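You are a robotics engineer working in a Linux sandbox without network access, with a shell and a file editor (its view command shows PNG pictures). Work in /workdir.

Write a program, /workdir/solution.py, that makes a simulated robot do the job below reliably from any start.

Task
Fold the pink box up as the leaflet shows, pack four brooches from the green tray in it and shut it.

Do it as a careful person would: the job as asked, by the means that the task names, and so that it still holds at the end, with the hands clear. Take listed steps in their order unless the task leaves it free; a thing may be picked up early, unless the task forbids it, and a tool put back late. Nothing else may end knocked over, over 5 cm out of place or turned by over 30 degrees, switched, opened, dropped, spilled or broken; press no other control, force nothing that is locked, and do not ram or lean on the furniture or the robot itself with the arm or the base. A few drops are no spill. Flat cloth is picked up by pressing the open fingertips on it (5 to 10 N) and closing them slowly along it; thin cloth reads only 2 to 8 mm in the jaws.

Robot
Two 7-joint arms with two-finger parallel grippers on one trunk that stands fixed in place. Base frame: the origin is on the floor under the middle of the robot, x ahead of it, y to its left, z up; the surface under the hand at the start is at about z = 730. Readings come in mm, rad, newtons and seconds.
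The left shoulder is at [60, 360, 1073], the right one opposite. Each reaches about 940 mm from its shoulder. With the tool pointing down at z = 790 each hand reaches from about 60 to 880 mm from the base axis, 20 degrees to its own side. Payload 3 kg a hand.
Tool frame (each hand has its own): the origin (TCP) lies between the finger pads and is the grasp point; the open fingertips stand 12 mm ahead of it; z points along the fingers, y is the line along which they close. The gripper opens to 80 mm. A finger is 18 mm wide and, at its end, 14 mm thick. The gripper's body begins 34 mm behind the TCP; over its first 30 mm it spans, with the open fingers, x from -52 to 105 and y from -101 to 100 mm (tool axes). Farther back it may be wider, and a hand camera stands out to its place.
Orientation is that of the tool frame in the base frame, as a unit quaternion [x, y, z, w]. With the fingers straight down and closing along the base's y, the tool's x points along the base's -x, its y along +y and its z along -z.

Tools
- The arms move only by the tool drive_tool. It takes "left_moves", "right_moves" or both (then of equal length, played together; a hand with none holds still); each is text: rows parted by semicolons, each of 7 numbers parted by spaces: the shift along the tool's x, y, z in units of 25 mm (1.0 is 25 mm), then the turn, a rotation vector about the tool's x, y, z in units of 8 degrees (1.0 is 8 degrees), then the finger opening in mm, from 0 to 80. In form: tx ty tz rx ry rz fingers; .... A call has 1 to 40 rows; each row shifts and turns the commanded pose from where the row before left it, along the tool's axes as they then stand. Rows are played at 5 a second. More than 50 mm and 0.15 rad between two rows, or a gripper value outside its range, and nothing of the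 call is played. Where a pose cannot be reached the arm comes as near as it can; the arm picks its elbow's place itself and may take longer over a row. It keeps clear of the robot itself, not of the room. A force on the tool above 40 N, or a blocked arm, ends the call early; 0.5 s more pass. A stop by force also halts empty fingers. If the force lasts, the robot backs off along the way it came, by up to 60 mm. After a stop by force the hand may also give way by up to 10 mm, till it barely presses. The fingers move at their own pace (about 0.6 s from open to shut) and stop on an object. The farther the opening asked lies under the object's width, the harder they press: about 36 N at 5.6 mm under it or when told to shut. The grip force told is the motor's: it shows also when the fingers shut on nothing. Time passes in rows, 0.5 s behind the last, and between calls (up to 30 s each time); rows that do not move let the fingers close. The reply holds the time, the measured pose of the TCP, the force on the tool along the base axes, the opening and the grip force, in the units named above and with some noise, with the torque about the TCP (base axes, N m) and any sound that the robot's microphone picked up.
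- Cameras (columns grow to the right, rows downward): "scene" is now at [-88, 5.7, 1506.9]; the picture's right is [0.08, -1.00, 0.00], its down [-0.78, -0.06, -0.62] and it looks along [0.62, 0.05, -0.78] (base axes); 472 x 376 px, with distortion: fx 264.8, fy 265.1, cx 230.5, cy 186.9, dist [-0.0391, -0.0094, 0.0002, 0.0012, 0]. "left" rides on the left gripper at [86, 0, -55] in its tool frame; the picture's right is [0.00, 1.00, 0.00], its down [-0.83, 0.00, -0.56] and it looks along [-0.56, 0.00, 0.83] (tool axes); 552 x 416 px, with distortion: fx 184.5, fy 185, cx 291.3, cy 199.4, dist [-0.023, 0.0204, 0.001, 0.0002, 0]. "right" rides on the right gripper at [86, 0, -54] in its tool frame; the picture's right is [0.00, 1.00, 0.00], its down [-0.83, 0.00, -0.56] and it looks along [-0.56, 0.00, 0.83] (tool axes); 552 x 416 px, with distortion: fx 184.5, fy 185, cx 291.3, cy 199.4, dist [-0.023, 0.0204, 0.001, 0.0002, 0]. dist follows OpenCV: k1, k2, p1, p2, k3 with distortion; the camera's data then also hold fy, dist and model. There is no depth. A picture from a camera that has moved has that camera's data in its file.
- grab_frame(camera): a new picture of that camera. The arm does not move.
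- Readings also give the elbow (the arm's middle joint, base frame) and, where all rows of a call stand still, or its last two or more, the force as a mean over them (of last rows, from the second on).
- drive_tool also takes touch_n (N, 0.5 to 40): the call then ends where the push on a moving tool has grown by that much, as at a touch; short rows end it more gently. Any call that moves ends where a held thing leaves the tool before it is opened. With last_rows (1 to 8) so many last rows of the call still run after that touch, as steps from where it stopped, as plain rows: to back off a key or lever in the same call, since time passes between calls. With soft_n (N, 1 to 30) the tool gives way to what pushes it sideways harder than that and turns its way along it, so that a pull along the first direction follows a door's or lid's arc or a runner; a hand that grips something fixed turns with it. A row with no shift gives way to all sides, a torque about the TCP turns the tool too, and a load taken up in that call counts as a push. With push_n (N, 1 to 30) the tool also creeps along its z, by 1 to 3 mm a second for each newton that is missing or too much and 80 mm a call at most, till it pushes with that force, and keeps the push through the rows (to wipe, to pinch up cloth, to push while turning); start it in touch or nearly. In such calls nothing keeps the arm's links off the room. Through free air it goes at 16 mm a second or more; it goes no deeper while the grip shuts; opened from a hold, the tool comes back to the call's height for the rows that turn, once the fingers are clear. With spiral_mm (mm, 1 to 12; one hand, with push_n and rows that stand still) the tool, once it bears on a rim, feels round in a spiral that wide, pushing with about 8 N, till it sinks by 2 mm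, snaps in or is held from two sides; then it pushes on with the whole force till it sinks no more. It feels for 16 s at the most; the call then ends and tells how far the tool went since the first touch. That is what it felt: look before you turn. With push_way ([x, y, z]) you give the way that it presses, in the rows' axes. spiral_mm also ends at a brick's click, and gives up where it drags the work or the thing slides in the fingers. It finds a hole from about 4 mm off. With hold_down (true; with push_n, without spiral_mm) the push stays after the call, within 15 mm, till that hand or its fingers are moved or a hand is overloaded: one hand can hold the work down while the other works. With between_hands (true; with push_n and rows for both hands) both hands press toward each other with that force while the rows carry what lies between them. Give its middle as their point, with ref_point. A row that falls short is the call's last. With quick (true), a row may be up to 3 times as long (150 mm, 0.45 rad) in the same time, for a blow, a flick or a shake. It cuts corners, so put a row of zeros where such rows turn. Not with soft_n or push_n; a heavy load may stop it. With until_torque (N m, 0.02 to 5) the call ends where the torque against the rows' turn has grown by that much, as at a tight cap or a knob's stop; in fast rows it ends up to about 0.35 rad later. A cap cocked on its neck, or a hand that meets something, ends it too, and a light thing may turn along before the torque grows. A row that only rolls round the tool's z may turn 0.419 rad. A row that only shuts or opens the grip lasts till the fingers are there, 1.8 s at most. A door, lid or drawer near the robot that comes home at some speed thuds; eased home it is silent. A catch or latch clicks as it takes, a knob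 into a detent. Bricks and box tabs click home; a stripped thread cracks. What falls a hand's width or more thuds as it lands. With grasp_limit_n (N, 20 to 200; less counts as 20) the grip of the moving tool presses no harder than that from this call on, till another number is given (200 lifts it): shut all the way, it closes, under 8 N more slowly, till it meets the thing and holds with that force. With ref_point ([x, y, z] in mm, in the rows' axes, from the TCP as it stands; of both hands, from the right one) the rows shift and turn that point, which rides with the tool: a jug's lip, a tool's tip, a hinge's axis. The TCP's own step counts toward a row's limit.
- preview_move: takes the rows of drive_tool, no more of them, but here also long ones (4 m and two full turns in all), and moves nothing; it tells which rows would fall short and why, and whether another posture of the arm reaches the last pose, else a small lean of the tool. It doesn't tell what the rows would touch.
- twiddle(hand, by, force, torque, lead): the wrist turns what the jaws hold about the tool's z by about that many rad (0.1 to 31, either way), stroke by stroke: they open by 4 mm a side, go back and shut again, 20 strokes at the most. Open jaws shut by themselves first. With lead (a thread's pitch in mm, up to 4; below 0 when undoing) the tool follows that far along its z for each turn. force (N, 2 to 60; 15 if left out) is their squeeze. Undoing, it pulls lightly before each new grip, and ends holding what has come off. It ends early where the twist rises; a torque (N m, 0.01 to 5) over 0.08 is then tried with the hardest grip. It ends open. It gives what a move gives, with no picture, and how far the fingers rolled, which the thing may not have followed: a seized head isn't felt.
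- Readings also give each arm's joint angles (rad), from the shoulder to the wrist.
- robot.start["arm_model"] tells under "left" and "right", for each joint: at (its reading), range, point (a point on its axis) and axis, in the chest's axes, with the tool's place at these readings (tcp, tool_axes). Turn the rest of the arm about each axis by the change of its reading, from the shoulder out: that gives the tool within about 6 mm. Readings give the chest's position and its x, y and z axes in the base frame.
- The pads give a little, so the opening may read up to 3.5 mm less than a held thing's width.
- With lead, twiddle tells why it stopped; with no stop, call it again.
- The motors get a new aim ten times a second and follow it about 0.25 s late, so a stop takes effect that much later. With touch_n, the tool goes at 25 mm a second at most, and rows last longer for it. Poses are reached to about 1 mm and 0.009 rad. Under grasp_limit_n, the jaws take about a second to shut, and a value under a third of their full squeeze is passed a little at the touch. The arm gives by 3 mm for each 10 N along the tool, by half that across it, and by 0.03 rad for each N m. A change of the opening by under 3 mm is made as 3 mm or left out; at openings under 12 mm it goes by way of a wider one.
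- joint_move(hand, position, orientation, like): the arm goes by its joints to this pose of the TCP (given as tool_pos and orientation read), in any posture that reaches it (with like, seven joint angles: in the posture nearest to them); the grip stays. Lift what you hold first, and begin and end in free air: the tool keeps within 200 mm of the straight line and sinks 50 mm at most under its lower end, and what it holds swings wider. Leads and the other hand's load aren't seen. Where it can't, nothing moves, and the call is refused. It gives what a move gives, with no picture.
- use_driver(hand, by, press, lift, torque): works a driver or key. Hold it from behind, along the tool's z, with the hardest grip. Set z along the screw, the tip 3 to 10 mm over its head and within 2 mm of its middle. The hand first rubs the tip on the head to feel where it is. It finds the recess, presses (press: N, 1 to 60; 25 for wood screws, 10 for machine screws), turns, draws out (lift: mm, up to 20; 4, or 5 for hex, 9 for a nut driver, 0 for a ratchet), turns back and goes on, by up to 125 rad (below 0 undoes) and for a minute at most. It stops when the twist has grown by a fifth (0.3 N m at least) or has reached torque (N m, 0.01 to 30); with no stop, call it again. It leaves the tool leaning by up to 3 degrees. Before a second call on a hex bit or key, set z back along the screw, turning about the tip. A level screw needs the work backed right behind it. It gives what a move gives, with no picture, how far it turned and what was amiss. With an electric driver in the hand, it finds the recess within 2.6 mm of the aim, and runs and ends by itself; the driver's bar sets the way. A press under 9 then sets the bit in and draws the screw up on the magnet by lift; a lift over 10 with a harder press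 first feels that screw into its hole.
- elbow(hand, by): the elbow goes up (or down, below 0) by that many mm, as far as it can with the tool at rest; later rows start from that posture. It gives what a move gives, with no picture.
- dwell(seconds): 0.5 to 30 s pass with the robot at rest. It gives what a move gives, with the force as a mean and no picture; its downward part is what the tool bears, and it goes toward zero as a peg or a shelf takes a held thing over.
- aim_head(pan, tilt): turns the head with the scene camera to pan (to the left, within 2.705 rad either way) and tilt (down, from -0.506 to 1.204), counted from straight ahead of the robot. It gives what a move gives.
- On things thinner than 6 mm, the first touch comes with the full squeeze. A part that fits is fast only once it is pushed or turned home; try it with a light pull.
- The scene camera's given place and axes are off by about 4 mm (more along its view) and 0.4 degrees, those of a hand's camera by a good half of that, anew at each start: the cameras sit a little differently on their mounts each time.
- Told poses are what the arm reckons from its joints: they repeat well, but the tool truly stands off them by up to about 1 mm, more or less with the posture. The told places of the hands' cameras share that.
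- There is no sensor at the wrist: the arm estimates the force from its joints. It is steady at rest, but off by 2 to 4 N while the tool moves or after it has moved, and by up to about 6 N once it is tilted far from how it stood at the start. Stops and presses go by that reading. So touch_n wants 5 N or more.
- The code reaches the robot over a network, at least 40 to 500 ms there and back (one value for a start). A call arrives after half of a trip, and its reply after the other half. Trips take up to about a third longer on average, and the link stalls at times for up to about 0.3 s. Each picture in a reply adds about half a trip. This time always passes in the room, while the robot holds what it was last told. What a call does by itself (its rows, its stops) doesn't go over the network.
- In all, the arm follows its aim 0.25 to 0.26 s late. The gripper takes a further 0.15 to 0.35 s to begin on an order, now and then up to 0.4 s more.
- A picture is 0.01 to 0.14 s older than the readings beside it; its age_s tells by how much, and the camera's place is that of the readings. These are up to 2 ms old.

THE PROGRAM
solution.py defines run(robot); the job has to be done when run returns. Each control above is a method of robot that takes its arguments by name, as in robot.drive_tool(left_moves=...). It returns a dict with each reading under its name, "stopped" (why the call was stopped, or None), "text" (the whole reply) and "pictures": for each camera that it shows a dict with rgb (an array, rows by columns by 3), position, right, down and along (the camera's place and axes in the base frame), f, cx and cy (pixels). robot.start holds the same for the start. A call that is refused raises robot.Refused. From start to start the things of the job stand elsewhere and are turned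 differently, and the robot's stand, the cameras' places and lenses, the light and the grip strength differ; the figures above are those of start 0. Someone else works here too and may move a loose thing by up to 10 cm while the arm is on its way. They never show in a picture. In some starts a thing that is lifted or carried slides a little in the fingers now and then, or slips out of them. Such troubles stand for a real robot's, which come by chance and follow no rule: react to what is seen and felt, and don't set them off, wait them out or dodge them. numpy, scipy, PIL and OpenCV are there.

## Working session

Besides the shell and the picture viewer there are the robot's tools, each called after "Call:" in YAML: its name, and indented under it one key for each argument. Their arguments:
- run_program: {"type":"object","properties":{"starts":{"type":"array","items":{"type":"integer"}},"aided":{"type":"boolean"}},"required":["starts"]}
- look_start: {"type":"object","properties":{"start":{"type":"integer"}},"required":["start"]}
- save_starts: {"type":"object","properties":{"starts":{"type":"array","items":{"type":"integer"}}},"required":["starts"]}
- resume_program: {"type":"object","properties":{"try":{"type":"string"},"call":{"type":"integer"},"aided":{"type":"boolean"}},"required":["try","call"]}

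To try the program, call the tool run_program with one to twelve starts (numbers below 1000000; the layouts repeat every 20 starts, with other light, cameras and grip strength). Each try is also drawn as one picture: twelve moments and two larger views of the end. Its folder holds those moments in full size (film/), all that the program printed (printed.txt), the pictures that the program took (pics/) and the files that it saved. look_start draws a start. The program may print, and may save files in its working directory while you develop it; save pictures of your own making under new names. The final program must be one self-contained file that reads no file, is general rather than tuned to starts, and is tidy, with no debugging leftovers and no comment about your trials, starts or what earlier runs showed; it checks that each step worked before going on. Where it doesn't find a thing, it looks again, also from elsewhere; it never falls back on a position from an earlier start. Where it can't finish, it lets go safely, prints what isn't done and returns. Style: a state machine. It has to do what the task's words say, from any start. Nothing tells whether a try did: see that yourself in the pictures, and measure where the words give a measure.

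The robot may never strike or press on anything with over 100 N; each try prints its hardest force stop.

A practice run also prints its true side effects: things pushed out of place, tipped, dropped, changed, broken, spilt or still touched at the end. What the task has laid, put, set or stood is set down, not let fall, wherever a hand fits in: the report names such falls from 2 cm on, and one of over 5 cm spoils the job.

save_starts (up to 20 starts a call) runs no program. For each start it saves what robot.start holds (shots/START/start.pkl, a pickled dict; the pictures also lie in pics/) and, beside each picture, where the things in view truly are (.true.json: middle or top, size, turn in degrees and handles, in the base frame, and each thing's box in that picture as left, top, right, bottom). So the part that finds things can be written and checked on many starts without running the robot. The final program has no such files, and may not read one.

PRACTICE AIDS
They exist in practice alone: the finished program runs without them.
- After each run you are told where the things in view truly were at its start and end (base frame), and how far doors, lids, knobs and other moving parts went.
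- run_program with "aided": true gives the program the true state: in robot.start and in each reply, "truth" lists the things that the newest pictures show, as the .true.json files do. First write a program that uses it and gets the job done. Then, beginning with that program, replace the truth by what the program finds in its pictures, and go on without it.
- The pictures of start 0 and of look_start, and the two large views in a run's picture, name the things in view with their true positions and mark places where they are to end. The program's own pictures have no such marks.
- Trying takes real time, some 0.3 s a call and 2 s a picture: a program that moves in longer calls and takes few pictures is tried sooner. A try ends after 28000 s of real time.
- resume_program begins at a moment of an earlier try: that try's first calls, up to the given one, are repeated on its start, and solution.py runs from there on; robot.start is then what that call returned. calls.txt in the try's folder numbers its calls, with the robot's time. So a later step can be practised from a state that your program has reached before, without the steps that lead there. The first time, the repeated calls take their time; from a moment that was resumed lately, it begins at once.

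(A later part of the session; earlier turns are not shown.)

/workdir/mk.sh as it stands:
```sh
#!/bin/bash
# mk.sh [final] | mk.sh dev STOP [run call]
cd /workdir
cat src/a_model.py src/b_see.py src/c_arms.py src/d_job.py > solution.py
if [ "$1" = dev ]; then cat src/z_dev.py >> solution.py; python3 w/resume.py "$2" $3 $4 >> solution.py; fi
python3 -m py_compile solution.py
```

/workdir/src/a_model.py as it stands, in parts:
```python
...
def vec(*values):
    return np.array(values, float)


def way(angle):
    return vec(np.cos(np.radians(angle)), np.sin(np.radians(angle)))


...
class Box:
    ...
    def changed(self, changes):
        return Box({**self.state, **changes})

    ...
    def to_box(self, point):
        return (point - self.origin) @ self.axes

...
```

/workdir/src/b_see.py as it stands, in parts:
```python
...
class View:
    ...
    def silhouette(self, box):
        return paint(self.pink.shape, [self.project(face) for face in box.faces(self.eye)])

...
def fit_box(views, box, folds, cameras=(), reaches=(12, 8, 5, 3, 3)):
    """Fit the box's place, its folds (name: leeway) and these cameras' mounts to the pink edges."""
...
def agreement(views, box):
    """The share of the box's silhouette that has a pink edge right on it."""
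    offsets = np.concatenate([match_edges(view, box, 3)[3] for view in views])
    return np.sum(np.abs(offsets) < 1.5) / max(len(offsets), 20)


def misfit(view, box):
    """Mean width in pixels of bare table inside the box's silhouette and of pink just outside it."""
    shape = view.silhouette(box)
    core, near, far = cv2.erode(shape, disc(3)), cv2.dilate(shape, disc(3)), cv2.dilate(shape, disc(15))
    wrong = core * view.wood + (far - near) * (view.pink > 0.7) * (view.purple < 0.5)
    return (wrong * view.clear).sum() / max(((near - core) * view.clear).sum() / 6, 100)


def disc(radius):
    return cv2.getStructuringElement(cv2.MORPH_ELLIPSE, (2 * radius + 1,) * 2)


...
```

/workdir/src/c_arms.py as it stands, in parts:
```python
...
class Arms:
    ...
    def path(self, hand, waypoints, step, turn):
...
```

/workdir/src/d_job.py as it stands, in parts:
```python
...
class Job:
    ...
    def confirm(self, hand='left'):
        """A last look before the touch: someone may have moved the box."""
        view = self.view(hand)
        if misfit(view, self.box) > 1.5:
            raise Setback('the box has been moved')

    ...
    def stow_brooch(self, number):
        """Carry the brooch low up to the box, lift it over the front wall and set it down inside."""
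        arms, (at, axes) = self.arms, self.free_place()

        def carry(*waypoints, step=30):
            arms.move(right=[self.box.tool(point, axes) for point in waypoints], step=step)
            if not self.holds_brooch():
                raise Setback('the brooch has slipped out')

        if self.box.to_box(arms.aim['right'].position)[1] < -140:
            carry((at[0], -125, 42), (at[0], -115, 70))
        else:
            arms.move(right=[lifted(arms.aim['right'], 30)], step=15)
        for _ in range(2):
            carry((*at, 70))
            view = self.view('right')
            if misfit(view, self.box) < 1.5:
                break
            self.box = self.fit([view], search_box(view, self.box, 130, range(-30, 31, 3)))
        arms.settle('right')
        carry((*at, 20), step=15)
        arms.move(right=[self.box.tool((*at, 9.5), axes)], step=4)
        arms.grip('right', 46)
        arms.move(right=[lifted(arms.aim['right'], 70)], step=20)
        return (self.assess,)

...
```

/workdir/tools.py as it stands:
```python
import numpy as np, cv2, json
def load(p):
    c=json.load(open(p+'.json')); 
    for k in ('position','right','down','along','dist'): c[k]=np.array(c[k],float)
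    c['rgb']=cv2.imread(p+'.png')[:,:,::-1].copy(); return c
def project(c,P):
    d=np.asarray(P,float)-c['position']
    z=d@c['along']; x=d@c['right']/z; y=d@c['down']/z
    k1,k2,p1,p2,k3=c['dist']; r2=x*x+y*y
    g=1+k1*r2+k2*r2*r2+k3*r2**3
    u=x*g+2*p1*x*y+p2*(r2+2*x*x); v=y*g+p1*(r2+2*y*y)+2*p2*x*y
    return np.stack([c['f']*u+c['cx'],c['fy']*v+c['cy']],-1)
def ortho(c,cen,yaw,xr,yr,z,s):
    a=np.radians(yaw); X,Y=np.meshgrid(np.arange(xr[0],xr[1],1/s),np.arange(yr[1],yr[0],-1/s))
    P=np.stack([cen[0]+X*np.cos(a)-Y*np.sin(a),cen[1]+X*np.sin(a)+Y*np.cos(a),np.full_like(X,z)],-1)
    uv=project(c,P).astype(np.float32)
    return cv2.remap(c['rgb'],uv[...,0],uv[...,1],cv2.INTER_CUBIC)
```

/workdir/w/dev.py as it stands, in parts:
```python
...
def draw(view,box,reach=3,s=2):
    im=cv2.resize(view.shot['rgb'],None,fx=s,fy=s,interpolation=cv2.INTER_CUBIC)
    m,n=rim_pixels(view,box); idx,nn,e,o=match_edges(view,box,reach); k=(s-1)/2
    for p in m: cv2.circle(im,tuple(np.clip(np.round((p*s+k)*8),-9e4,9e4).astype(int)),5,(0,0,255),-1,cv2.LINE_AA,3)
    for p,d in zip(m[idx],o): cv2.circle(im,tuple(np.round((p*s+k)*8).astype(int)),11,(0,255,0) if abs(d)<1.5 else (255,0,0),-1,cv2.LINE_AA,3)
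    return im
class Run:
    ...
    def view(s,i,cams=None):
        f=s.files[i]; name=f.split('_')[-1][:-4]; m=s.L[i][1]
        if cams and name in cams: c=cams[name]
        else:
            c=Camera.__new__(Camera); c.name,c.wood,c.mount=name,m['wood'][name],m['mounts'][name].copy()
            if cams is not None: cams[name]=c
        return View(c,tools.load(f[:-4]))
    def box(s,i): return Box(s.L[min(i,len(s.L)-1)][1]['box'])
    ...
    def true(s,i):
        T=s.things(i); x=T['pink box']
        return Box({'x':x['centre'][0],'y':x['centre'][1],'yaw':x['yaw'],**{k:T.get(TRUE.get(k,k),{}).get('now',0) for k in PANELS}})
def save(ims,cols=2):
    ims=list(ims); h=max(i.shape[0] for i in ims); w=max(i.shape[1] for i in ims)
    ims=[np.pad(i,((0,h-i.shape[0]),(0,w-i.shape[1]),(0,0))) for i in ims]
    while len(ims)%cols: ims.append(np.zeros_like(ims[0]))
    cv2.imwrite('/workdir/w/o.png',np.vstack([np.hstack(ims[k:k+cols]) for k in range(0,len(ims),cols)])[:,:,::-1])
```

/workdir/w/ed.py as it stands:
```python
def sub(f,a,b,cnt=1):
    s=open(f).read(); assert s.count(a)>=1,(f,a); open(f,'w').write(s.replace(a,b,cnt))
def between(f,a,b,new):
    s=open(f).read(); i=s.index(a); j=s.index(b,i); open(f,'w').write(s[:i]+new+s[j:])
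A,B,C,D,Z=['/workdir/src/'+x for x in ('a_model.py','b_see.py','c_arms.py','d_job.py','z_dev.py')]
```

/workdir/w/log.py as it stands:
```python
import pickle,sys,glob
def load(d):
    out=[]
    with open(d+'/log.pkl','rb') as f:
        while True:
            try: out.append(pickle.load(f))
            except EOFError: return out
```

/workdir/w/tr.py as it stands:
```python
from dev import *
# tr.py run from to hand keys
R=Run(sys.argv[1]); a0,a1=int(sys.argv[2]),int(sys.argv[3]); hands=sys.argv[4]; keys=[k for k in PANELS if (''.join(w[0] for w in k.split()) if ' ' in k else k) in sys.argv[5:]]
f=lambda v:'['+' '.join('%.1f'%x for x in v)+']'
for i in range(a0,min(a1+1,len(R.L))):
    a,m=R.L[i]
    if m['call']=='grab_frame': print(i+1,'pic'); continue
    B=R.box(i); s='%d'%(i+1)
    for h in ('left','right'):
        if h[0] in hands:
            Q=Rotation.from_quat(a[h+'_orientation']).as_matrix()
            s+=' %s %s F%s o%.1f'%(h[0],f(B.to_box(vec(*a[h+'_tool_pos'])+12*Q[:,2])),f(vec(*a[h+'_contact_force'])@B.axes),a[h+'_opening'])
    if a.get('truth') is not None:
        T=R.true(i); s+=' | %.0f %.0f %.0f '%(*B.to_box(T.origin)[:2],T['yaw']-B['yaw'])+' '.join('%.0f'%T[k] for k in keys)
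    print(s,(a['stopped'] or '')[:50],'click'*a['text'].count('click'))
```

Call:
resume_program:
  try: "051_start5"
  call: 165
  aided: true

```text
start 5: the program ran to its end; ended at 379 s after 41 calls; force stops 4, the hardest at 40 N; side effects: none; picture: runs/053_start5/film.png
truly, at the start (base frame, mm): pink box middle [504.0, 180.0, 731.0], turned 26.0 degrees; brooch middle [675.0, -160.0, 746.0], turned -29.0 degrees; pink box inside top [503.0, 181.0, 733.0], turned 26.0 degrees; brooch middle [639.0, -225.0, 746.0], turned 51.0 degrees; brooch middle [573.0, -189.0, 746.0], turned 91.0 degrees; brooch middle [609.0, -123.0, 746.0], turned 11.0 degrees; pink box right front ear middle [642.0, 139.0, 731.0], turned to -0.0 degrees (shut 90.0, open 0.0); box leaflet middle [789.0, 286.0, 863.0], turned -81.0 degrees; pink box front wall middle [546.0, 94.0, 731.0], turned to -0.0 degrees (shut 90.0, open 0.0); pink box wall top middle [559.0, 69.0, 731.0], turned to -0.0 degrees (shut 90.0, open 0.0); pink box right side middle [599.0, 227.0, 731.0], turned to -0.0 degrees (shut 90.0, open 0.0); pink box inner wall middle [571.0, 44.0, 731.0], turned to -0.0 degrees (shut 90.0, open 0.0); pink box right back ear middle [556.0, 313.0, 731.0], turned to 0.0 degrees (shut 90.0, open 0.0); pink box left front ear middle [452.0, 46.0, 731.0], turned to -0.0 degrees (shut 90.0, open 0.0); green tray middle [624.0, -175.0, 735.0], turned 151.0 degrees; pink box back wall middle [461.0, 266.0, 731.0], turned to -0.0 degrees (shut 90.0, open 0.0)
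truly, at the end (base frame, mm): pink box middle [457.0, 164.0, 732.0], turned -3.0 degrees; brooch middle [675.0, -160.0, 746.0], turned -29.0 degrees; pink box inside top [458.0, 166.0, 733.0], turned -3.0 degrees; brooch middle [639.0, -225.0, 746.0], turned 51.0 degrees; brooch middle [573.0, -189.0, 746.0], turned 91.0 degrees; brooch middle [609.0, -123.0, 746.0], turned 11.0 degrees; pink box left back ear middle [400.0, 234.0, 762.0], turned to 91.3 degrees (shut 90.0, open 0.0); pink box right back ear middle [520.0, 229.0, 761.0], turned to 90.2 degrees (shut 90.0, open 0.0); pink box inner wall middle [450.0, 13.0, 732.0], turned to 0.2 degrees (shut 90.0, open 0.0); pink box wall top middle [452.0, 40.0, 732.0], turned to -0.2 degrees (shut 90.0, open 0.0); pink box left front ear middle [394.0, 92.0, 762.0], turned to 76.1 degrees (shut 90.0, open 0.0); pink box right side middle [544.0, 160.0, 756.0], turned to 78.8 degrees (shut 90.0, open 0.0); pink box left side middle [370.0, 168.0, 755.0], turned to 76.5 degrees (shut 90.0, open 0.0); pink box back wall middle [462.0, 260.0, 732.0], turned to -0.0 degrees (shut 90.0, open 0.0); pink box right front ear middle [512.0, 86.0, 761.0], turned to 74.9 degrees (shut 90.0, open 0.0); pink box front wall middle [453.0, 68.0, 732.0], turned to 0.1 degrees (shut 90.0, open 0.0)
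truly, parts that move: pink box right front ear turns from 90 (shut) to 0 (open) degrees: -0 at the start, -25.5 to 146.4 on the way, 74.9 at the end; pink box front wall turns from 90 (shut) to 0 (open) degrees: -0 at the start, -0 to 0.6 on the way, 0.1 at the end; pink box wall top turns from 90 (shut) to 0 (open) degrees: -0 at the start, -0.2 to -0 on the way, -0.2 at the end; pink box right side turns from 90 (shut) to 0 (open) degrees: -0 at the start, -0 to 146.2 on the way, 78.8 at the end; pink box inner wall turns from 90 (shut) to 0 (open) degrees: -0 at the start, -0 to 0.2 on the way, 0.2 at the end; pink box right back ear turns from 90 (shut) to 0 (open) degrees: 0 at the start, -25.5 to 172 on the way, 90.2 at the end; pink box left front ear turns from 90 (shut) to 0 (open) degrees: -0 at the start, -8.4 to 147.1 on the way, 76.1 at the end; pink box back wall turns from 90 (shut) to 0 (open) degrees: -0 at the start, -0.1 to 0.2 on the way, -0 at the end
[5 t309] lock_front m0.0 a0.90 true 457 164 y-3 err -1.3 -0.4 0.4 | fs 79/79 fbe 90/90 ffe 82/75 ns 77/76 nbe 91/91 nfe 77/76
lock_front: the box has been moved
[12 t323] lock_front m0.0 a0.91 true 457 164 y-3 err -1.4 -0.1 0.4 | fs 79/79 fbe 90/90 ffe 82/75 ns 77/76 nbe 91/91 nfe 77/76
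lock_front: the box has been moved
[19 t336] lock_front m0.0 a0.91 true 457 164 y-3 err -1.4 -0.1 0.3 | fs 79/79 fbe 90/90 ffe 82/75 ns 77/76 nbe 91/91 nfe 77/76
lock_front: the box has been moved
[26 t350] lock_front m0.0 a0.89 true 457 164 y-3 err -1.4 -0.3 0.4 | fs 79/79 fbe 90/90 ffe 82/75 ns 77/76 nbe 91/91 nfe 77/76
lock_front: the box has been moved
[33 t363] lock_front m0.0 a0.90 true 457 164 y-3 err -1.6 -0.4 0.4 | fs 79/79 fbe 90/90 ffe 82/75 ns 77/76 nbe 91/91 nfe 77/76
lock_front: the box has been moved
[40 t376] lock_front m0.0 a0.90 true 457 164 y-3 err -1.3 -0.1 0.3 | fs 79/79 fbe 90/90 ffe 82/75 ns 77/76 nbe 91/91 nfe 77/76
Not done: the box is not folded up; only 0 of 4 brooches are packed; the lid is not shut
{'scene': array([0., 0., 0., 0., 0., 0.]), 'right': array([ 1.5,  2.8,  5.6, -0.1, -0.2, -0.1]), 'left': array([6.3, 3.3, 1.2, 0.3, 0. , 0.3])} 338.0
```

```bash
cd /workdir/w; cat > cf.py <<'E'
from dev import *
# misfit of every picture in a run
R=Run(sys.argv[1]); lo,hi=(int(sys.argv[2]),int(sys.argv[3])) if len(sys.argv)>3 else (0,9999)
out=[]
for i in R.grabs:
    if lo<=i+1<=hi and R.L[i][1]['box']:
        v=R.view(i)
        if v.camera.name!='scene': out.append('%d%s %.2f'%(i+1,v.camera.name[0],misfit(v,R.box(i))))
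print(', '.join(out))
E
python3 cf.py 051_start5; python3 cf.py 053_start5
cat > mf.py <<'E'
from dev import *
R=Run(sys.argv[1]); ims=[]
for n in sys.argv[2:]:
    i=int(n)-1; v=R.view(i); box=R.box(i)
    shape = v.silhouette(box)
    core, near, far = cv2.erode(shape, disc(3)), cv2.dilate(shape, disc(3)), cv2.dilate(shape, disc(15))
    im=draw(v,box,s=1)
    im[(core*v.wood*v.clear)>0]=(0,255,255); im[((far-near)*(v.pink>0.7)*(v.purple<0.5)*v.clear)>0]=(255,255,0)
    ims+=[v.shot['rgb'],im]
save(ims)
E
python3 mf.py 053_start5 7
```

```text
4l 0.48, 6l 4.31, 8l 3.72, 9r 0.39, 11l 0.19, 18l 3.04, 19r 4.32, 21l 0.78, 28l 0.98, 29r 1.89, 31l 0.92, 38l 0.03, 39r 0.32, 41l 0.42, 62l 3.25, 63r 0.30, 65l 0.02, 88l 10.28, 89r 4.91, 92l 0.00, 93r 0.00, 95l 0.22, 102l 9.75, 103r 6.69, 105l 0.45, 112l 5.23, 113r 3.04, 116l 1.44, 124l 0.00, 125r 0.00, 128l 1.02, 138l 0.00, 139r 0.00, 142l 0.21, 150l 0.00, 151r 0.00, 154l 0.01, 164l 0.00, 165r 0.00, 167l 1.01, 187l 41.66, 188r 17.35, 191l 41.64, 192r 17.48, 195l 41.67, 196r 17.54
4l 0.00, 5r 0.00, 7l 1.61, 11l 0.00, 12r 0.00, 14l 1.57, 18l 0.00, 19r 0.00, 21l 1.57, 25l 0.00, 26r 0.00, 28l 1.75, 32l 0.00, 33r 0.00, 35l 2.11, 39l 0.00, 40r 0.00
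```

View /workdir/w/o.png

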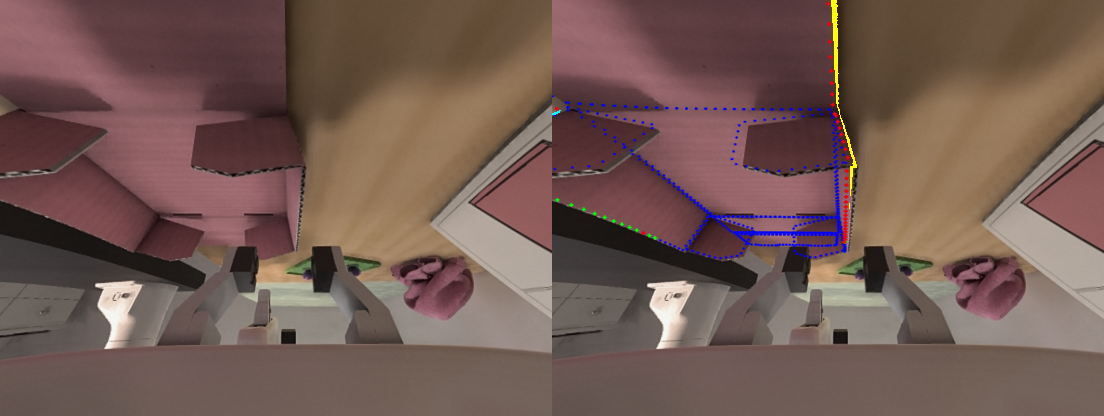

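```bash
cd /workdir/w; cat > cv.py <<'E'
from dev import *
R=Run(sys.argv[1])
for i in R.grabs:
    if not R.L[i][1]['box'] or i<int(sys.argv[2]) or i>int(sys.argv[3]): continue
    v=R.view(i)
    if v.camera.name=='scene': continue
    T=R.true(i); out=[]
    for mount in (v.camera.mount.copy(),np.zeros(6)):
        v.camera.mount=mount
        b=fit_box([v],T,{},reaches=(14,10,6,4,3)); out.append('%5.1f %5.1f %5.1f a%.2f'%(b['x']-T['x'],b['y']-T['y'],b['yaw']-T['yaw'],agreement([v],b)))
    j=max(k for k in range(i) if R.L[k][1]['call']!='grab_frame'); a=R.L[j][0]; h=v.camera.name
    Q=Rotation.from_quat(a[h+'_orientation']).as_matrix()
    print(i+1,h[0],T.to_box(v.eye).round(),' | '.join(out),(v.shot['position']-vec(*a[h+'_tool_pos']))@Q,v.shot.get('age_s'))
E
python3 cv.py 051_start5 0 170
```

```text
4 l [  8. -16. 276.]   6.3  -4.6   0.2 a0.99 |   6.3  -4.6   0.2 a0.99 [ 85.8   0.7 -54.3] 0.093
6 l [-90.  68. 276.]  -3.6  -8.2   0.4 a0.99 |  -3.6  -8.2   0.4 a0.99 [ 86.2   0.1 -53.6] 0.076
8 l [  5. 136. 276.]  -8.7   0.3   0.0 a0.86 |  -8.7   0.3   0.0 a0.86 [ 86.2  -0.8 -53.5] 0.076
9 r [  -7. -303.  191.]   3.7  -4.6   0.4 a0.99 |   3.7  -4.6   0.4 a0.99 [ 86.   -1.1 -52.7] 0.067
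11 l [ -5. 287.  99.]  -0.2  -0.4   0.3 a0.91 |  -7.2  -0.2   0.3 a0.19 [ 86.2  -0.4 -53.8] 0.091
18 l [-12. 124. 276.]  -2.2  -2.1   0.1 a0.85 |  -8.4   2.6  -0.2 a0.86 [ 85.8  -0.3 -53. ] 0.064
19 r [ -91. -306.  191.]  -2.7  -1.1   0.3 a0.99 |  -0.1  -6.2   0.4 a0.99 [ 85.8  -0.4 -52.7] 0.073
21 l [ -6. 286.  99.]   0.9  -1.3   0.2 a0.81 |  -5.7   1.0   0.3 a0.35 [ 85.9  -0.7 -53.9] 0.089
28 l [ -8. 132. 276.]  -1.9  -2.2   0.1 a0.88 |  -8.1   2.7  -0.2 a0.87 [ 85.8  -0.3 -53.5] 0.063
29 r [ -50. -306.  192.]  -2.0  -0.7   0.2 a1.00 |   0.9  -5.9   0.3 a1.00 [ 85.6  -0.9 -52.5] 0.082
31 l [ -4. 287.  99.]   1.1  -0.9   0.1 a0.79 |  -5.2   2.1   0.3 a0.35 [ 85.7  -0.7 -54.1] 0.078
38 l [ -6. 133. 274.]  -1.9  -1.8   0.2 a0.85 |  -8.1   3.1  -0.1 a0.86 [ 85.6  -0.8 -53.4] 0.078
39 r [ -33. -306.  192.]  -2.4  -0.6   0.3 a1.00 |   0.6  -5.9   0.3 a0.99 [ 85.6  -0.3 -52.8] 0.09
41 l [ 78. 122. 108.]   0.8  -3.5  -0.2 a0.85 |  -6.2  10.9  -0.1 a0.75 [ 86.1  -0.6 -53.9] 0.085
62 l [ 15. 132. 275.]  -1.2  -2.4  -0.4 a0.82 |  -7.4   2.3  -0.6 a0.85 [ 86.   -0.2 -53.8] 0.066
63 r [ -40. -305.  191.]  -2.3  -1.0  -0.2 a0.98 |   0.2  -6.3  -0.0 a0.82 [ 85.5  -0.9 -52.7] 0.075
65 l [-83. 121. 109.]  -0.5  -1.7  -0.5 a0.94 |  -6.3  10.0  -0.6 a0.69 [ 85.6  -0.3 -53.8] 0.095
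88 l [-67. 132. 274.]  -1.6  -1.9   0.5 a0.97 |  -8.2   2.2   0.3 a0.97 [ 85.9  -1.  -53.4] 0.069
89 r [ -11. -305.  187.]  -1.9  -0.2   0.3 a0.99 |   1.5  -5.4   0.2 a0.96 [ 85.7  -1.  -52.7] 0.065
92 l [ -3. 135. 274.]  -1.5  -2.2   0.5 a0.96 |  -7.2   2.9   0.3 a0.97 [ 85.9  -0.6 -53.3] 0.092
93 r [ -19. -306.  187.]  -1.9  -0.5   0.3 a0.98 |  -0.0  -5.9   0.6 a0.98 [ 86.   -1.1 -52.4] 0.07
95 l [ -5. 287.  97.]   0.5  -0.7   0.4 a0.82 |  -5.8   3.2   0.5 a0.38 [ 86.4  -0.9 -53.9] 0.062
102 l [-49. 129. 276.]  -1.0  -1.7   0.4 a0.98 |  -7.0   3.1   0.2 a0.98 [ 86.3  -0.4 -53.3] 0.068
103 r [ -36. -309.  191.]  -1.5   0.3   0.2 a0.99 |   1.0  -5.1   0.4 a0.94 [ 85.6  -0.3 -53. ] 0.074
105 l [ -3. 287. 100.]   1.1  -0.6   0.4 a0.81 |  -5.1   3.3   0.5 a0.38 [ 85.7  -0.8 -54. ] 0.094
112 l [-32. 130. 276.]  -1.5  -1.9   0.7 a0.99 |  -7.5   2.8   0.5 a0.98 [ 85.8  -0.6 -53.5] 0.068
113 r [ -28. -308.  191.]  -1.6   0.0   0.4 a0.99 |   0.7  -5.3   0.5 a0.97 [ 85.9  -0.9 -52.6] 0.08
116 l [ 77. 137. 116.]   0.4  -1.7   0.4 a0.56 |  -5.8   3.2   0.4 a0.72 [ 86.1  -0.4 -53.8] 0.076
124 l [  0. 135. 277.]  -1.1  -2.1  -0.2 a0.96 |  -6.8   2.9  -0.3 a0.94 [ 85.4  -0.2 -54.1] 0.067
125 r [ -25. -302.  189.]  -1.5  -0.0  -0.4 a0.94 |   0.3  -5.5  -0.2 a0.92 [ 85.7  -0.6 -52.7] 0.083
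128 l [135. 176. 123.]   1.0  -2.5  -0.2 a0.66 |  -3.7   1.4   0.0 a0.79 [ 86.   -0.4 -53.8] 0.074
138 l [  0. 137. 275.]  -1.4  -1.3  -0.4 a0.92 |  -6.8   3.6  -0.5 a0.92 [ 85.5  -0.1 -53.7] 0.089
139 r [ -22. -303.  191.]  -2.2   0.3  -0.4 a0.94 |  -0.2  -5.2  -0.3 a0.93 [ 85.7  -0.8 -52.7] 0.081
142 l [-82. 139. 115.]   0.7  -3.3  -0.5 a0.64 |  -4.9   0.6  -0.5 a0.68 [ 86.1  -0.4 -53.5] 0.093
150 l [ -2. 136. 276.]  -0.7  -1.1   0.5 a0.91 |  -6.3   3.6   0.4 a0.88 [ 85.5  -0.7 -54.2] 0.089
151 r [ -19. -303.  191.]  -1.2   0.1   0.4 a0.86 |   1.0  -5.3   0.5 a0.83 [ 85.8  -1.  -52.7] 0.072
154 l [-137.  177.  123.]  14.7  -2.5   4.4 a0.28 |   8.6 -14.5   1.5 a0.58 [ 86.3  -0.3 -53.8] 0.073
164 l [ -1. 138. 275.]  -0.5  -0.4   0.3 a0.88 |  -6.4   4.7   0.2 a0.91 [ 86.1  -0.9 -53.7] 0.089
165 r [ -17. -302.  190.]  -1.0   0.1   0.3 a0.88 |   1.1  -5.3   0.5 a0.82 [ 85.3  -0.7 -52.5] 0.078
167 l [ 79. 141. 112.]   0.9  -2.6  -0.5 a0.69 |  -5.2   5.6  -0.9 a0.93 [ 86.4  -0.8 -53.8] 0.07
```

```bash
cd /workdir; python3 - <<'E'
import sys; sys.path.insert(0,'w')
from ed import *
between(B,"def misfit","def disc",'''def misfit(view, box, slack=3):
    """Mean width of bare table inside the box's silhouette and of pink just outside it, beyond a slack in pixels."""
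    shape = view.silhouette(box)
    core, near, far = cv2.erode(shape, disc(slack)), cv2.dilate(shape, disc(slack)), cv2.dilate(shape, disc(slack + 12))
    wrong = core * view.wood + (far - near) * (view.pink > 0.7) * (view.purple < 0.5)
    return (wrong * view.clear).sum() / max(((near - core) * view.clear).sum() / (2 * slack), 100)


''')
sub(D,"""        view = self.view(hand)
        if misfit(view, self.box) > 1.5:
""","""        if misfit(self.view(hand), self.box, 7) > 1:
""")
sub(D,"if misfit(view, self.box) < 1.5:","if misfit(view, self.box, 7) < 1:")
sub('w/cf.py',"out.append('%d%s %.2f'%(i+1,v.camera.name[0],misfit(v,R.box(i))))","out.append('%d%s %.2f'%(i+1,v.camera.name[0],misfit(v,R.box(i),7))) if R.L[i-1][1]['call']!='grab_frame' and (i+1==len(R.L) or R.L[i+1][1]['call']!='grab_frame') else 0")
E
cd w; python3 cf.py 051_start5; python3 cf.py 053_start5; cat > ds.py <<'E'
from dev import *
R=Run(sys.argv[1])
for n in sys.argv[2:]:
    i=int(n)-1; v=R.view(i); b=R.box(i)
    print(n,[['%.1f'%misfit(v,b.changed({'x':b['x']+d*way(a)[0],'y':b['y']+d*way(a)[1]}),7) for a in (0,90,180,270)] for d in (8,15,30)])
E
python3 ds.py 051_start5 11 41 65 116 128 142 154 167; cd ..; ./mk.sh dev '' 051 164
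```

```text
4l 0.30, 6l 2.59, 11l 0.00, 21l 0.22, 31l 0.20, 41l 0.00, 65l 0.00, 95l 0.00, 105l 0.00, 116l 0.09, 128l 0.15, 142l 0.11, 154l 0.00, 167l 0.00
7l 0.13, 14l 0.11, 21l 0.09, 28l 0.16, 35l 0.24
11 [['1.3', '1.6', '0.9', '2.3'], ['3.9', '5.2', '2.2', '3.1'], ['9.7', '11.5', '4.1', '4.4']]
41 [['0.2', '0.0', '2.4', '0.0'], ['3.5', '0.0', '3.4', '0.2'], ['10.9', '0.1', '4.0', '0.8']]
65 [['0.4', '0.0', '0.1', '0.0'], ['3.1', '0.0', '0.2', '0.0'], ['5.6', '0.4', '1.8', '0.1']]
116 [['0.5', '0.5', '4.5', '0.7'], ['6.4', '1.2', '4.1', '1.0'], ['14.6', '3.0', '6.7', '1.1']]
128 [['0.0', '2.0', '3.2', '0.1'], ['2.7', '2.3', '5.2', '1.0'], ['12.9', '2.8', '8.3', '3.5']]
142 [['4.8', '0.6', '5.4', '0.5'], ['9.5', '1.0', '7.6', '1.6'], ['12.5', '1.3', '9.6', '3.1']]
154 [['3.0', '1.4', '1.0', '0.2'], ['6.8', '2.8', '4.2', '1.9'], ['9.9', '2.6', '14.1', '5.4']]
167 [['0.5', '0.5', '6.5', '0.5'], ['7.1', '0.5', '8.0', '1.3'], ['19.6', '0.7', '8.5', '4.6']]
```

Call:
resume_program:
  try: "051_start5"
  call: 165
  aided: true

```text
start 5: the program crashed; ended at 574 s after 129 calls; force stops 0; side effects: none; picture: runs/054_start5/film.png
truly, at the start (base frame, mm): pink box middle [504.0, 180.0, 731.0], turned 26.0 degrees; brooch middle [675.0, -160.0, 746.0], turned -29.0 degrees; pink box inside top [503.0, 181.0, 733.0], turned 26.0 degrees; brooch middle [639.0, -225.0, 746.0], turned 51.0 degrees; brooch middle [573.0, -189.0, 746.0], turned 91.0 degrees; brooch middle [609.0, -123.0, 746.0], turned 11.0 degrees; pink box right front ear middle [642.0, 139.0, 731.0], turned to -0.0 degrees (shut 90.0, open 0.0); box leaflet middle [789.0, 286.0, 863.0], turned -81.0 degrees; pink box front wall middle [546.0, 94.0, 731.0], turned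 to -0.0 degrees (shut 90.0, open 0.0); pink box wall top middle [559.0, 69.0, 731.0], turned to -0.0 degrees (shut 90.0, open 0.0); pink box right side middle [599.0, 227.0, 731.0], turned to -0.0 degrees (shut 90.0, open 0.0); pink box inner wall middle [571.0, 44.0, 731.0], turned to -0.0 degrees (shut 90.0, open 0.0); pink box right back ear middle [556.0, 313.0, 731.0], turned to 0.0 degrees (shut 90.0, open 0.0); pink box left front ear middle [452.0, 46.0, 731.0], turned to -0.0 degrees (shut 90.0, open 0.0); green tray middle [624.0, -175.0, 735.0], turned 151.0 degrees; pink box back wall middle [461.0, 266.0, 731.0], turned to -0.0 degrees (shut 90.0, open 0.0)
truly, at the end (base frame, mm): pink box middle [442.0, 93.0, 731.0], turned -1.0 degrees; brooch middle [675.0, -160.0, 746.0], turned -29.0 degrees; pink box inside top [442.0, 94.0, 733.0], turned -1.0 degrees; brooch middle [639.0, -225.0, 746.0], turned 51.0 degrees; brooch middle [573.0, -189.0, 746.0], turned 91.0 degrees; brooch middle [609.0, -123.0, 746.0], turned 11.0 degrees; pink box lid flap middle [444.0, 307.0, 856.0], turned to 71.4 degrees (shut 90.0, open 0.0); pink box wall top middle [441.0, 24.0, 781.0], turned to 85.4 degrees (shut 90.0, open 0.0); pink box front wall middle [441.0, 21.0, 756.0], turned to 89.4 degrees (shut 90.0, open 0.0); pink box inner wall middle [441.0, 28.0, 757.0], turned to 93.7 degrees (shut 90.0, open 0.0); pink box lid middle [443.0, 258.0, 798.0], turned to 0.3 degrees (shut 90.0, open 0.0); pink box left lid wing middle [366.0, 251.0, 815.0], turned to 90.0 degrees (shut 90.0, open 0.0); pink box right lid wing middle [520.0, 249.0, 815.0], turned to 90.1 degrees (shut 90.0, open 0.0); pink box left side middle [360.0, 93.0, 756.0], turned to 89.0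 degrees (shut 90.0, open 0.0); pink box right side middle [524.0, 92.0, 756.0], turned to 89.0 degrees (shut 90.0, open 0.0); green tray middle [624.0, -175.0, 735.0], turned 151.0 degrees
truly, parts that move: pink box right front ear turns from 90 (shut) to 0 (open) degrees: -0 at the start, -0 to 90.7 on the way, 89.6 at the end; pink box front wall turns from 90 (shut) to 0 (open) degrees: -0 at the start, -0 to 90.6 on the way, 89.4 at the end; pink box wall top turns from 90 (shut) to 0 (open) degrees: -0 at the start, -0.2 to 98.3 on the way, 85.4 at the end; pink box right side turns from 90 (shut) to 0 (open) degrees: -0 at the start, -0 to 90 on the way, 89 at the end; pink box inner wall turns from 90 (shut) to 0 (open) degrees: -0 at the start, -0 to 106.2 on the way, 93.7 at the end; pink box right back ear turns from 90 (shut) to 0 (open) degrees: 0 at the start, 0 to 90.2 on the way, 90 at the end; pink box left front ear turns from 90 (shut) to 0 (open) degrees: -0 at the start, -0 to 109.7 on the way, 89.6 at the end; pink box back wall turns from 90 (shut) to 0 (open) degrees: -0 at the start, -0.2 to 90.5 on the way, 90.5 at the end
_box m0.0 a0.88 true 456 164 y-3 err -1.7 0.1 0.1 | fw 88/89 wt 90/87 iw 90/92 fs 89/89 fbe 90/90 ffe 90/90 ns 89/89 nbe 91/90 nfe 90/90
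[41 t386] fold_wing 1 m0.0 a0.85 true 439 91 y0 err -1.7 0.0 0.1 | fw 88/89 wt 90/86 iw 90/93 fs 89/89 fbe 90/90 ffe 90/90 ns 89/89 nbe 91/90 nfe 90/90
[64 t434] fold_wing -1 m0.0 a0.86 true 441 92 y1 err -1.9 -0.1 -0.1 | fw 88/89 wt 90/86 iw 90/93 fs 89/89 fw 90/90 fbe 90/90 ffe 90/90 ns 89/89 nbe 91/90 nfe 90/90
[90 t484] fold_flap m0.0 a0.94 true 442 92 y0 err -2.3 0.2 -0.0 | fw 88/89 wt 90/86 iw 90/93 fs 89/89 fw 90/90 fbe 90/89 ffe 90/90 ns 89/89 nw 91/90 nbe 91/90 nfe 90/90
[113 t533] raise_back_wall m0.0 a0.94 true 442 92 y0 err -1.9 0.3 -0.3 | fw 88/89 wt 90/86 iw 90/93 flap 74/72 fs 89/89 fw 90/90 fbe 90/89 ffe 90/90 ns 89/89 nw 91/90 nbe 91/90 nfe 90/90
[128 t570] fetch_brooch 0 m0.0 a0.94 true 442 93 y-1 err -2.4 -0.4 0.4 | fw 88/89 wt 90/85 iw 90/94 bw 39/90 lid -3/0 flap 74/71 fs 89/89 fw 90/90 fbe 90/90 ffe 90/90 ns 89/89 nw 91/90 nbe 91/90 nfe 90/90
solution.py:1001: RuntimeWarning: Mean of empty slice.
  tray = vec(*self.tray.mean(0), TABLE)
  ret = um.true_divide(
Traceback (most recent call last):
  File "solution.py", line 1200, in run
    try: job.run()
         ~~~~~~~^^
  File "solution.py", line 498, in run
    state = state[0](*state[1:])
  File "solution.py", line 1013, in fetch_brooch
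    place = self.loose_brooch()
  File "solution.py", line 1003, in loose_brooch
    self.arms.move(right=[fingers_down(over, 190, 56)])
    ~~~~~~~~~~~~~~^^^^^^^^^^^^^^^^^^^^^^^^^^^^^^^^^^^^^
  File "solution.py", line 441, in move
    paths = {hand: self.path(hand, waypoints, step, turn)
                   ~~~~~~~~~^^^^^^^^^^^^^^^^^^^^^^^^^^^^^
  File "solution.py", line 424, in path
    count = max(1, int(np.ceil(max(np.linalg.norm(shift) / step,
                   ~~~^^^^^^^^^^^^^^^^^^^^^^^^^^^^^^^^^^^^^^^^^^
ValueError: cannot convert float NaN to integer
```

```bash
cd /workdir; head -8 runs/054_start5/printed.txt | cut -c1-220; cd w; python3 tr.py 054_start5 15 27 r ffe nfe fw wt iw | cut -c1-150;  python3 tr.py 054_start5 113 128 lr bw lid| cut -c1-150; cd ..; python3 w/arm.py runs/054_start5 25; tail -3 runs/054_start5/calls.txt
```

```text
[5 t309] lock_front m0.0 a0.88 true 457 164 y-3 err -1.5 -0.2 0.4 | fs 79/79 fbe 90/90 ffe 82/75 ns 77/76 nbe 91/91 nfe 77/76
   roll opening 19.2
   roll opening 9.1
   press [-3.2 -2.7 19.5] 2
[29 t364] slide_box m0.0 a0.88 true 456 164 y-3 err -1.7 0.1 0.1 | fw 88/89 wt 90/87 iw 90/92 fs 89/89 fbe 90/90 ffe 90/90 ns 89/89 nbe 91/90 nfe 90/90
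[41 t386] fold_wing 1 m0.0 a0.85 true 439 91 y0 err -1.7 0.0 0.1 | fw 88/89 wt 90/86 iw 90/93 fs 89/89 fbe 90/90 ffe 90/90 ns 89/89 nbe 91/90 nfe 90/90
[64 t434] fold_wing -1 m0.0 a0.86 true 441 92 y1 err -1.9 -0.1 -0.1 | fw 88/89 wt 90/86 iw 90/93 fs 89/89 fw 90/90 fbe 90/90 ffe 90/90 ns 89/89 nbe 91/90 nfe 90/90
[90 t484] fold_flap m0.0 a0.94 true 442 92 y0 err -2.3 0.2 -0.0 | fw 88/89 wt 90/86 iw 90/93 fs 89/89 fw 90/90 fbe 90/89 ffe 90/90 ns 89/89 nw 91/90 nbe 91/90 nfe 90/90
16 r [43.1 -54.6 47.2] F[-0.6 -0.3 1.8] o39.8 | 0 1 -0 90 76 10 0 90 109  
17 r [43.6 -53.6 35.1] F[0.1 -1.5 4.6] o37.2 | 0 1 -0 90 98 14 0 90 95  
18 r [43.3 -56.8 19.6] F[1.8 -1.2 4.3] o30.7 | 0 1 -0 90 98 47 0 90 92  
19 r [42.7 -65.6 18.8] F[0.5 1.9 4.3] o19.2 | 1 -2 1 89 88 74 0 90 90  
20 r [43.0 -61.4 13.0] F[1.7 -0.7 2.0] o23.1 | 0 0 -0 89 92 69 0 90 90  
21 r [43.1 -67.5 12.1] F[-1.6 -1.4 4.8] o9.1 | 0 1 -0 90 74 106 0 90 90  
22 r [42.8 -68.4 75.4] F[-0.2 -0.4 -0.2] o40.0 | 0 0 -0 90 76 103 0 90 90  
23 r [43.3 -66.0 58.7] F[-0.2 0.4 -0.5] o0.0 | 0 0 -0 90 76 103 0 90 90  
24 r [43.3 -64.8 52.0] F[-3.1 -2.8 19.5] o0.0 | 0 0 -0 91 86 94 0 91 91  clickclick
25 r [42.8 -66.4 110.0] F[0.7 0.3 -1.6] o0.0 | 0 0 -0 89 87 92 0 90 90  
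26 r [-20.0 -200.0 160.4] F[-1.2 0.2 -1.1] o0.0 | 0 0 -0 89 87 92 0 90 90  
27 r [-19.2 -200.0 160.2] F[-0.2 -0.2 -2.5] o0.0 | 0 0 -0 89 87 92 0 90 90  
28 pic
114 l [100.1 292.3 95.7] F[-0.6 1.0 -1.1] o79.8 r [0.3 -67.8 82.4] F[0.6 -0.6 -0.9] o29.9 | 2 -0 0 -0 0  
115 pic
116 l [100.8 292.2 31.0] F[-1.3 1.8 2.4] o79.8 r [-0.8 -68.1 22.7] F[0.4 -0.3 -0.3] o29.9 | 2 -0 0 -0 0  
117 l [100.5 292.2 30.9] F[-1.5 1.8 1.9] o79.8 r [0.3 -68.1 22.6] F[0.1 -0.8 -0.1] o9.4 | 2 1 -1 -0 0  
118 l [100.5 292.3 30.9] F[-1.3 1.6 1.8] o79.8 r [0.1 -72.9 23.6] F[-0.9 -0.2 -1.4] o9.4 | 2 -1 0 -0 0  
119 l [100.2 243.6 31.1] F[-1.1 3.6 0.1] o79.8 r [0.2 -73.0 23.6] F[-0.8 -0.1 -1.3] o9.4 | 2 -1 0 -0 -0  
120 l [100.1 243.4 31.0] F[-1.5 3.9 -0.3] o79.8 r [-0.0 -68.5 23.2] F[-1.3 0.3 -1.2] o9.4 | 2 -0 -1 -0 8  
121 l [99.9 127.0 143.0] F[-0.1 2.9 -0.4] o79.8 r [-0.2 -68.3 23.4] F[0.5 -1.3 -1.2] o9.4 | 2 1 -1 -0 11  
122 l [100.8 77.7 54.1] F[-0.1 4.1 0.8] o79.8 r [-0.1 -68.6 23.1] F[0.6 -2.6 -1.5] o9.4 | 2 -0 -1 90 11  
123 l [99.7 257.0 215.9] F[-0.2 1.6 -1.5] o79.8 r [-0.0 -68.0 23.1] F[-1.5 -0.1 -0.2] o9.4 | 2 1 -1 90 11  
124 l [100.0 256.9 215.9] F[0.4 1.8 -1.6] o79.8 r [-0.4 -68.3 92.5] F[-0.4 0.3 -1.6] o30.4 | 2 1 -1 90 11  
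125 l [99.9 257.0 215.9] F[-0.2 2.1 -1.3] o79.8 r [-20.6 -199.4 160.7] F[-1.0 0.1 -0.9] o0.0 | 2 1 -1 90 0  
126 l [-0.1 50.2 210.7] F[1.4 3.1 0.3] o0.0 r [-20.5 -199.5 160.7] F[-1.7 0.7 -1.0] o0.0 | 2 1 -1 90 0  
127 pic
128 pic
129 l [-0.3 329.3 210.3] F[1.4 0.7 0.9] o0.0 r [-19.0 -200.2 160.7] F[-0.2 -1.1 -1.8] o0.0 | 2 0 -0 90 0  
14 335.1 (15, 'block', 'body') [539. 201. 764.] [496. 102. 790.] 
82 472.1 (13, 'block', 'block') [392. 304. 768.] [430. 245. 747.] 
83 474.2 (7, 'block', 'block') [394. 304. 753.] [430. 245. 747.] 
100 506.4 (24, 'body', 'block') [481. 400. 744.] [431. 245. 747.] 
101 507.6 (23, 'body', 'block') [481. 400. 744.] [431. 245. 747.] 
102 511.1 (18, 'body', 'block') [481. 382. 775.] [431. 245. 747.] 
292 570.1 s grab_frame
293 570.5 s grab_frame
294 574.0 s drive_tool
```

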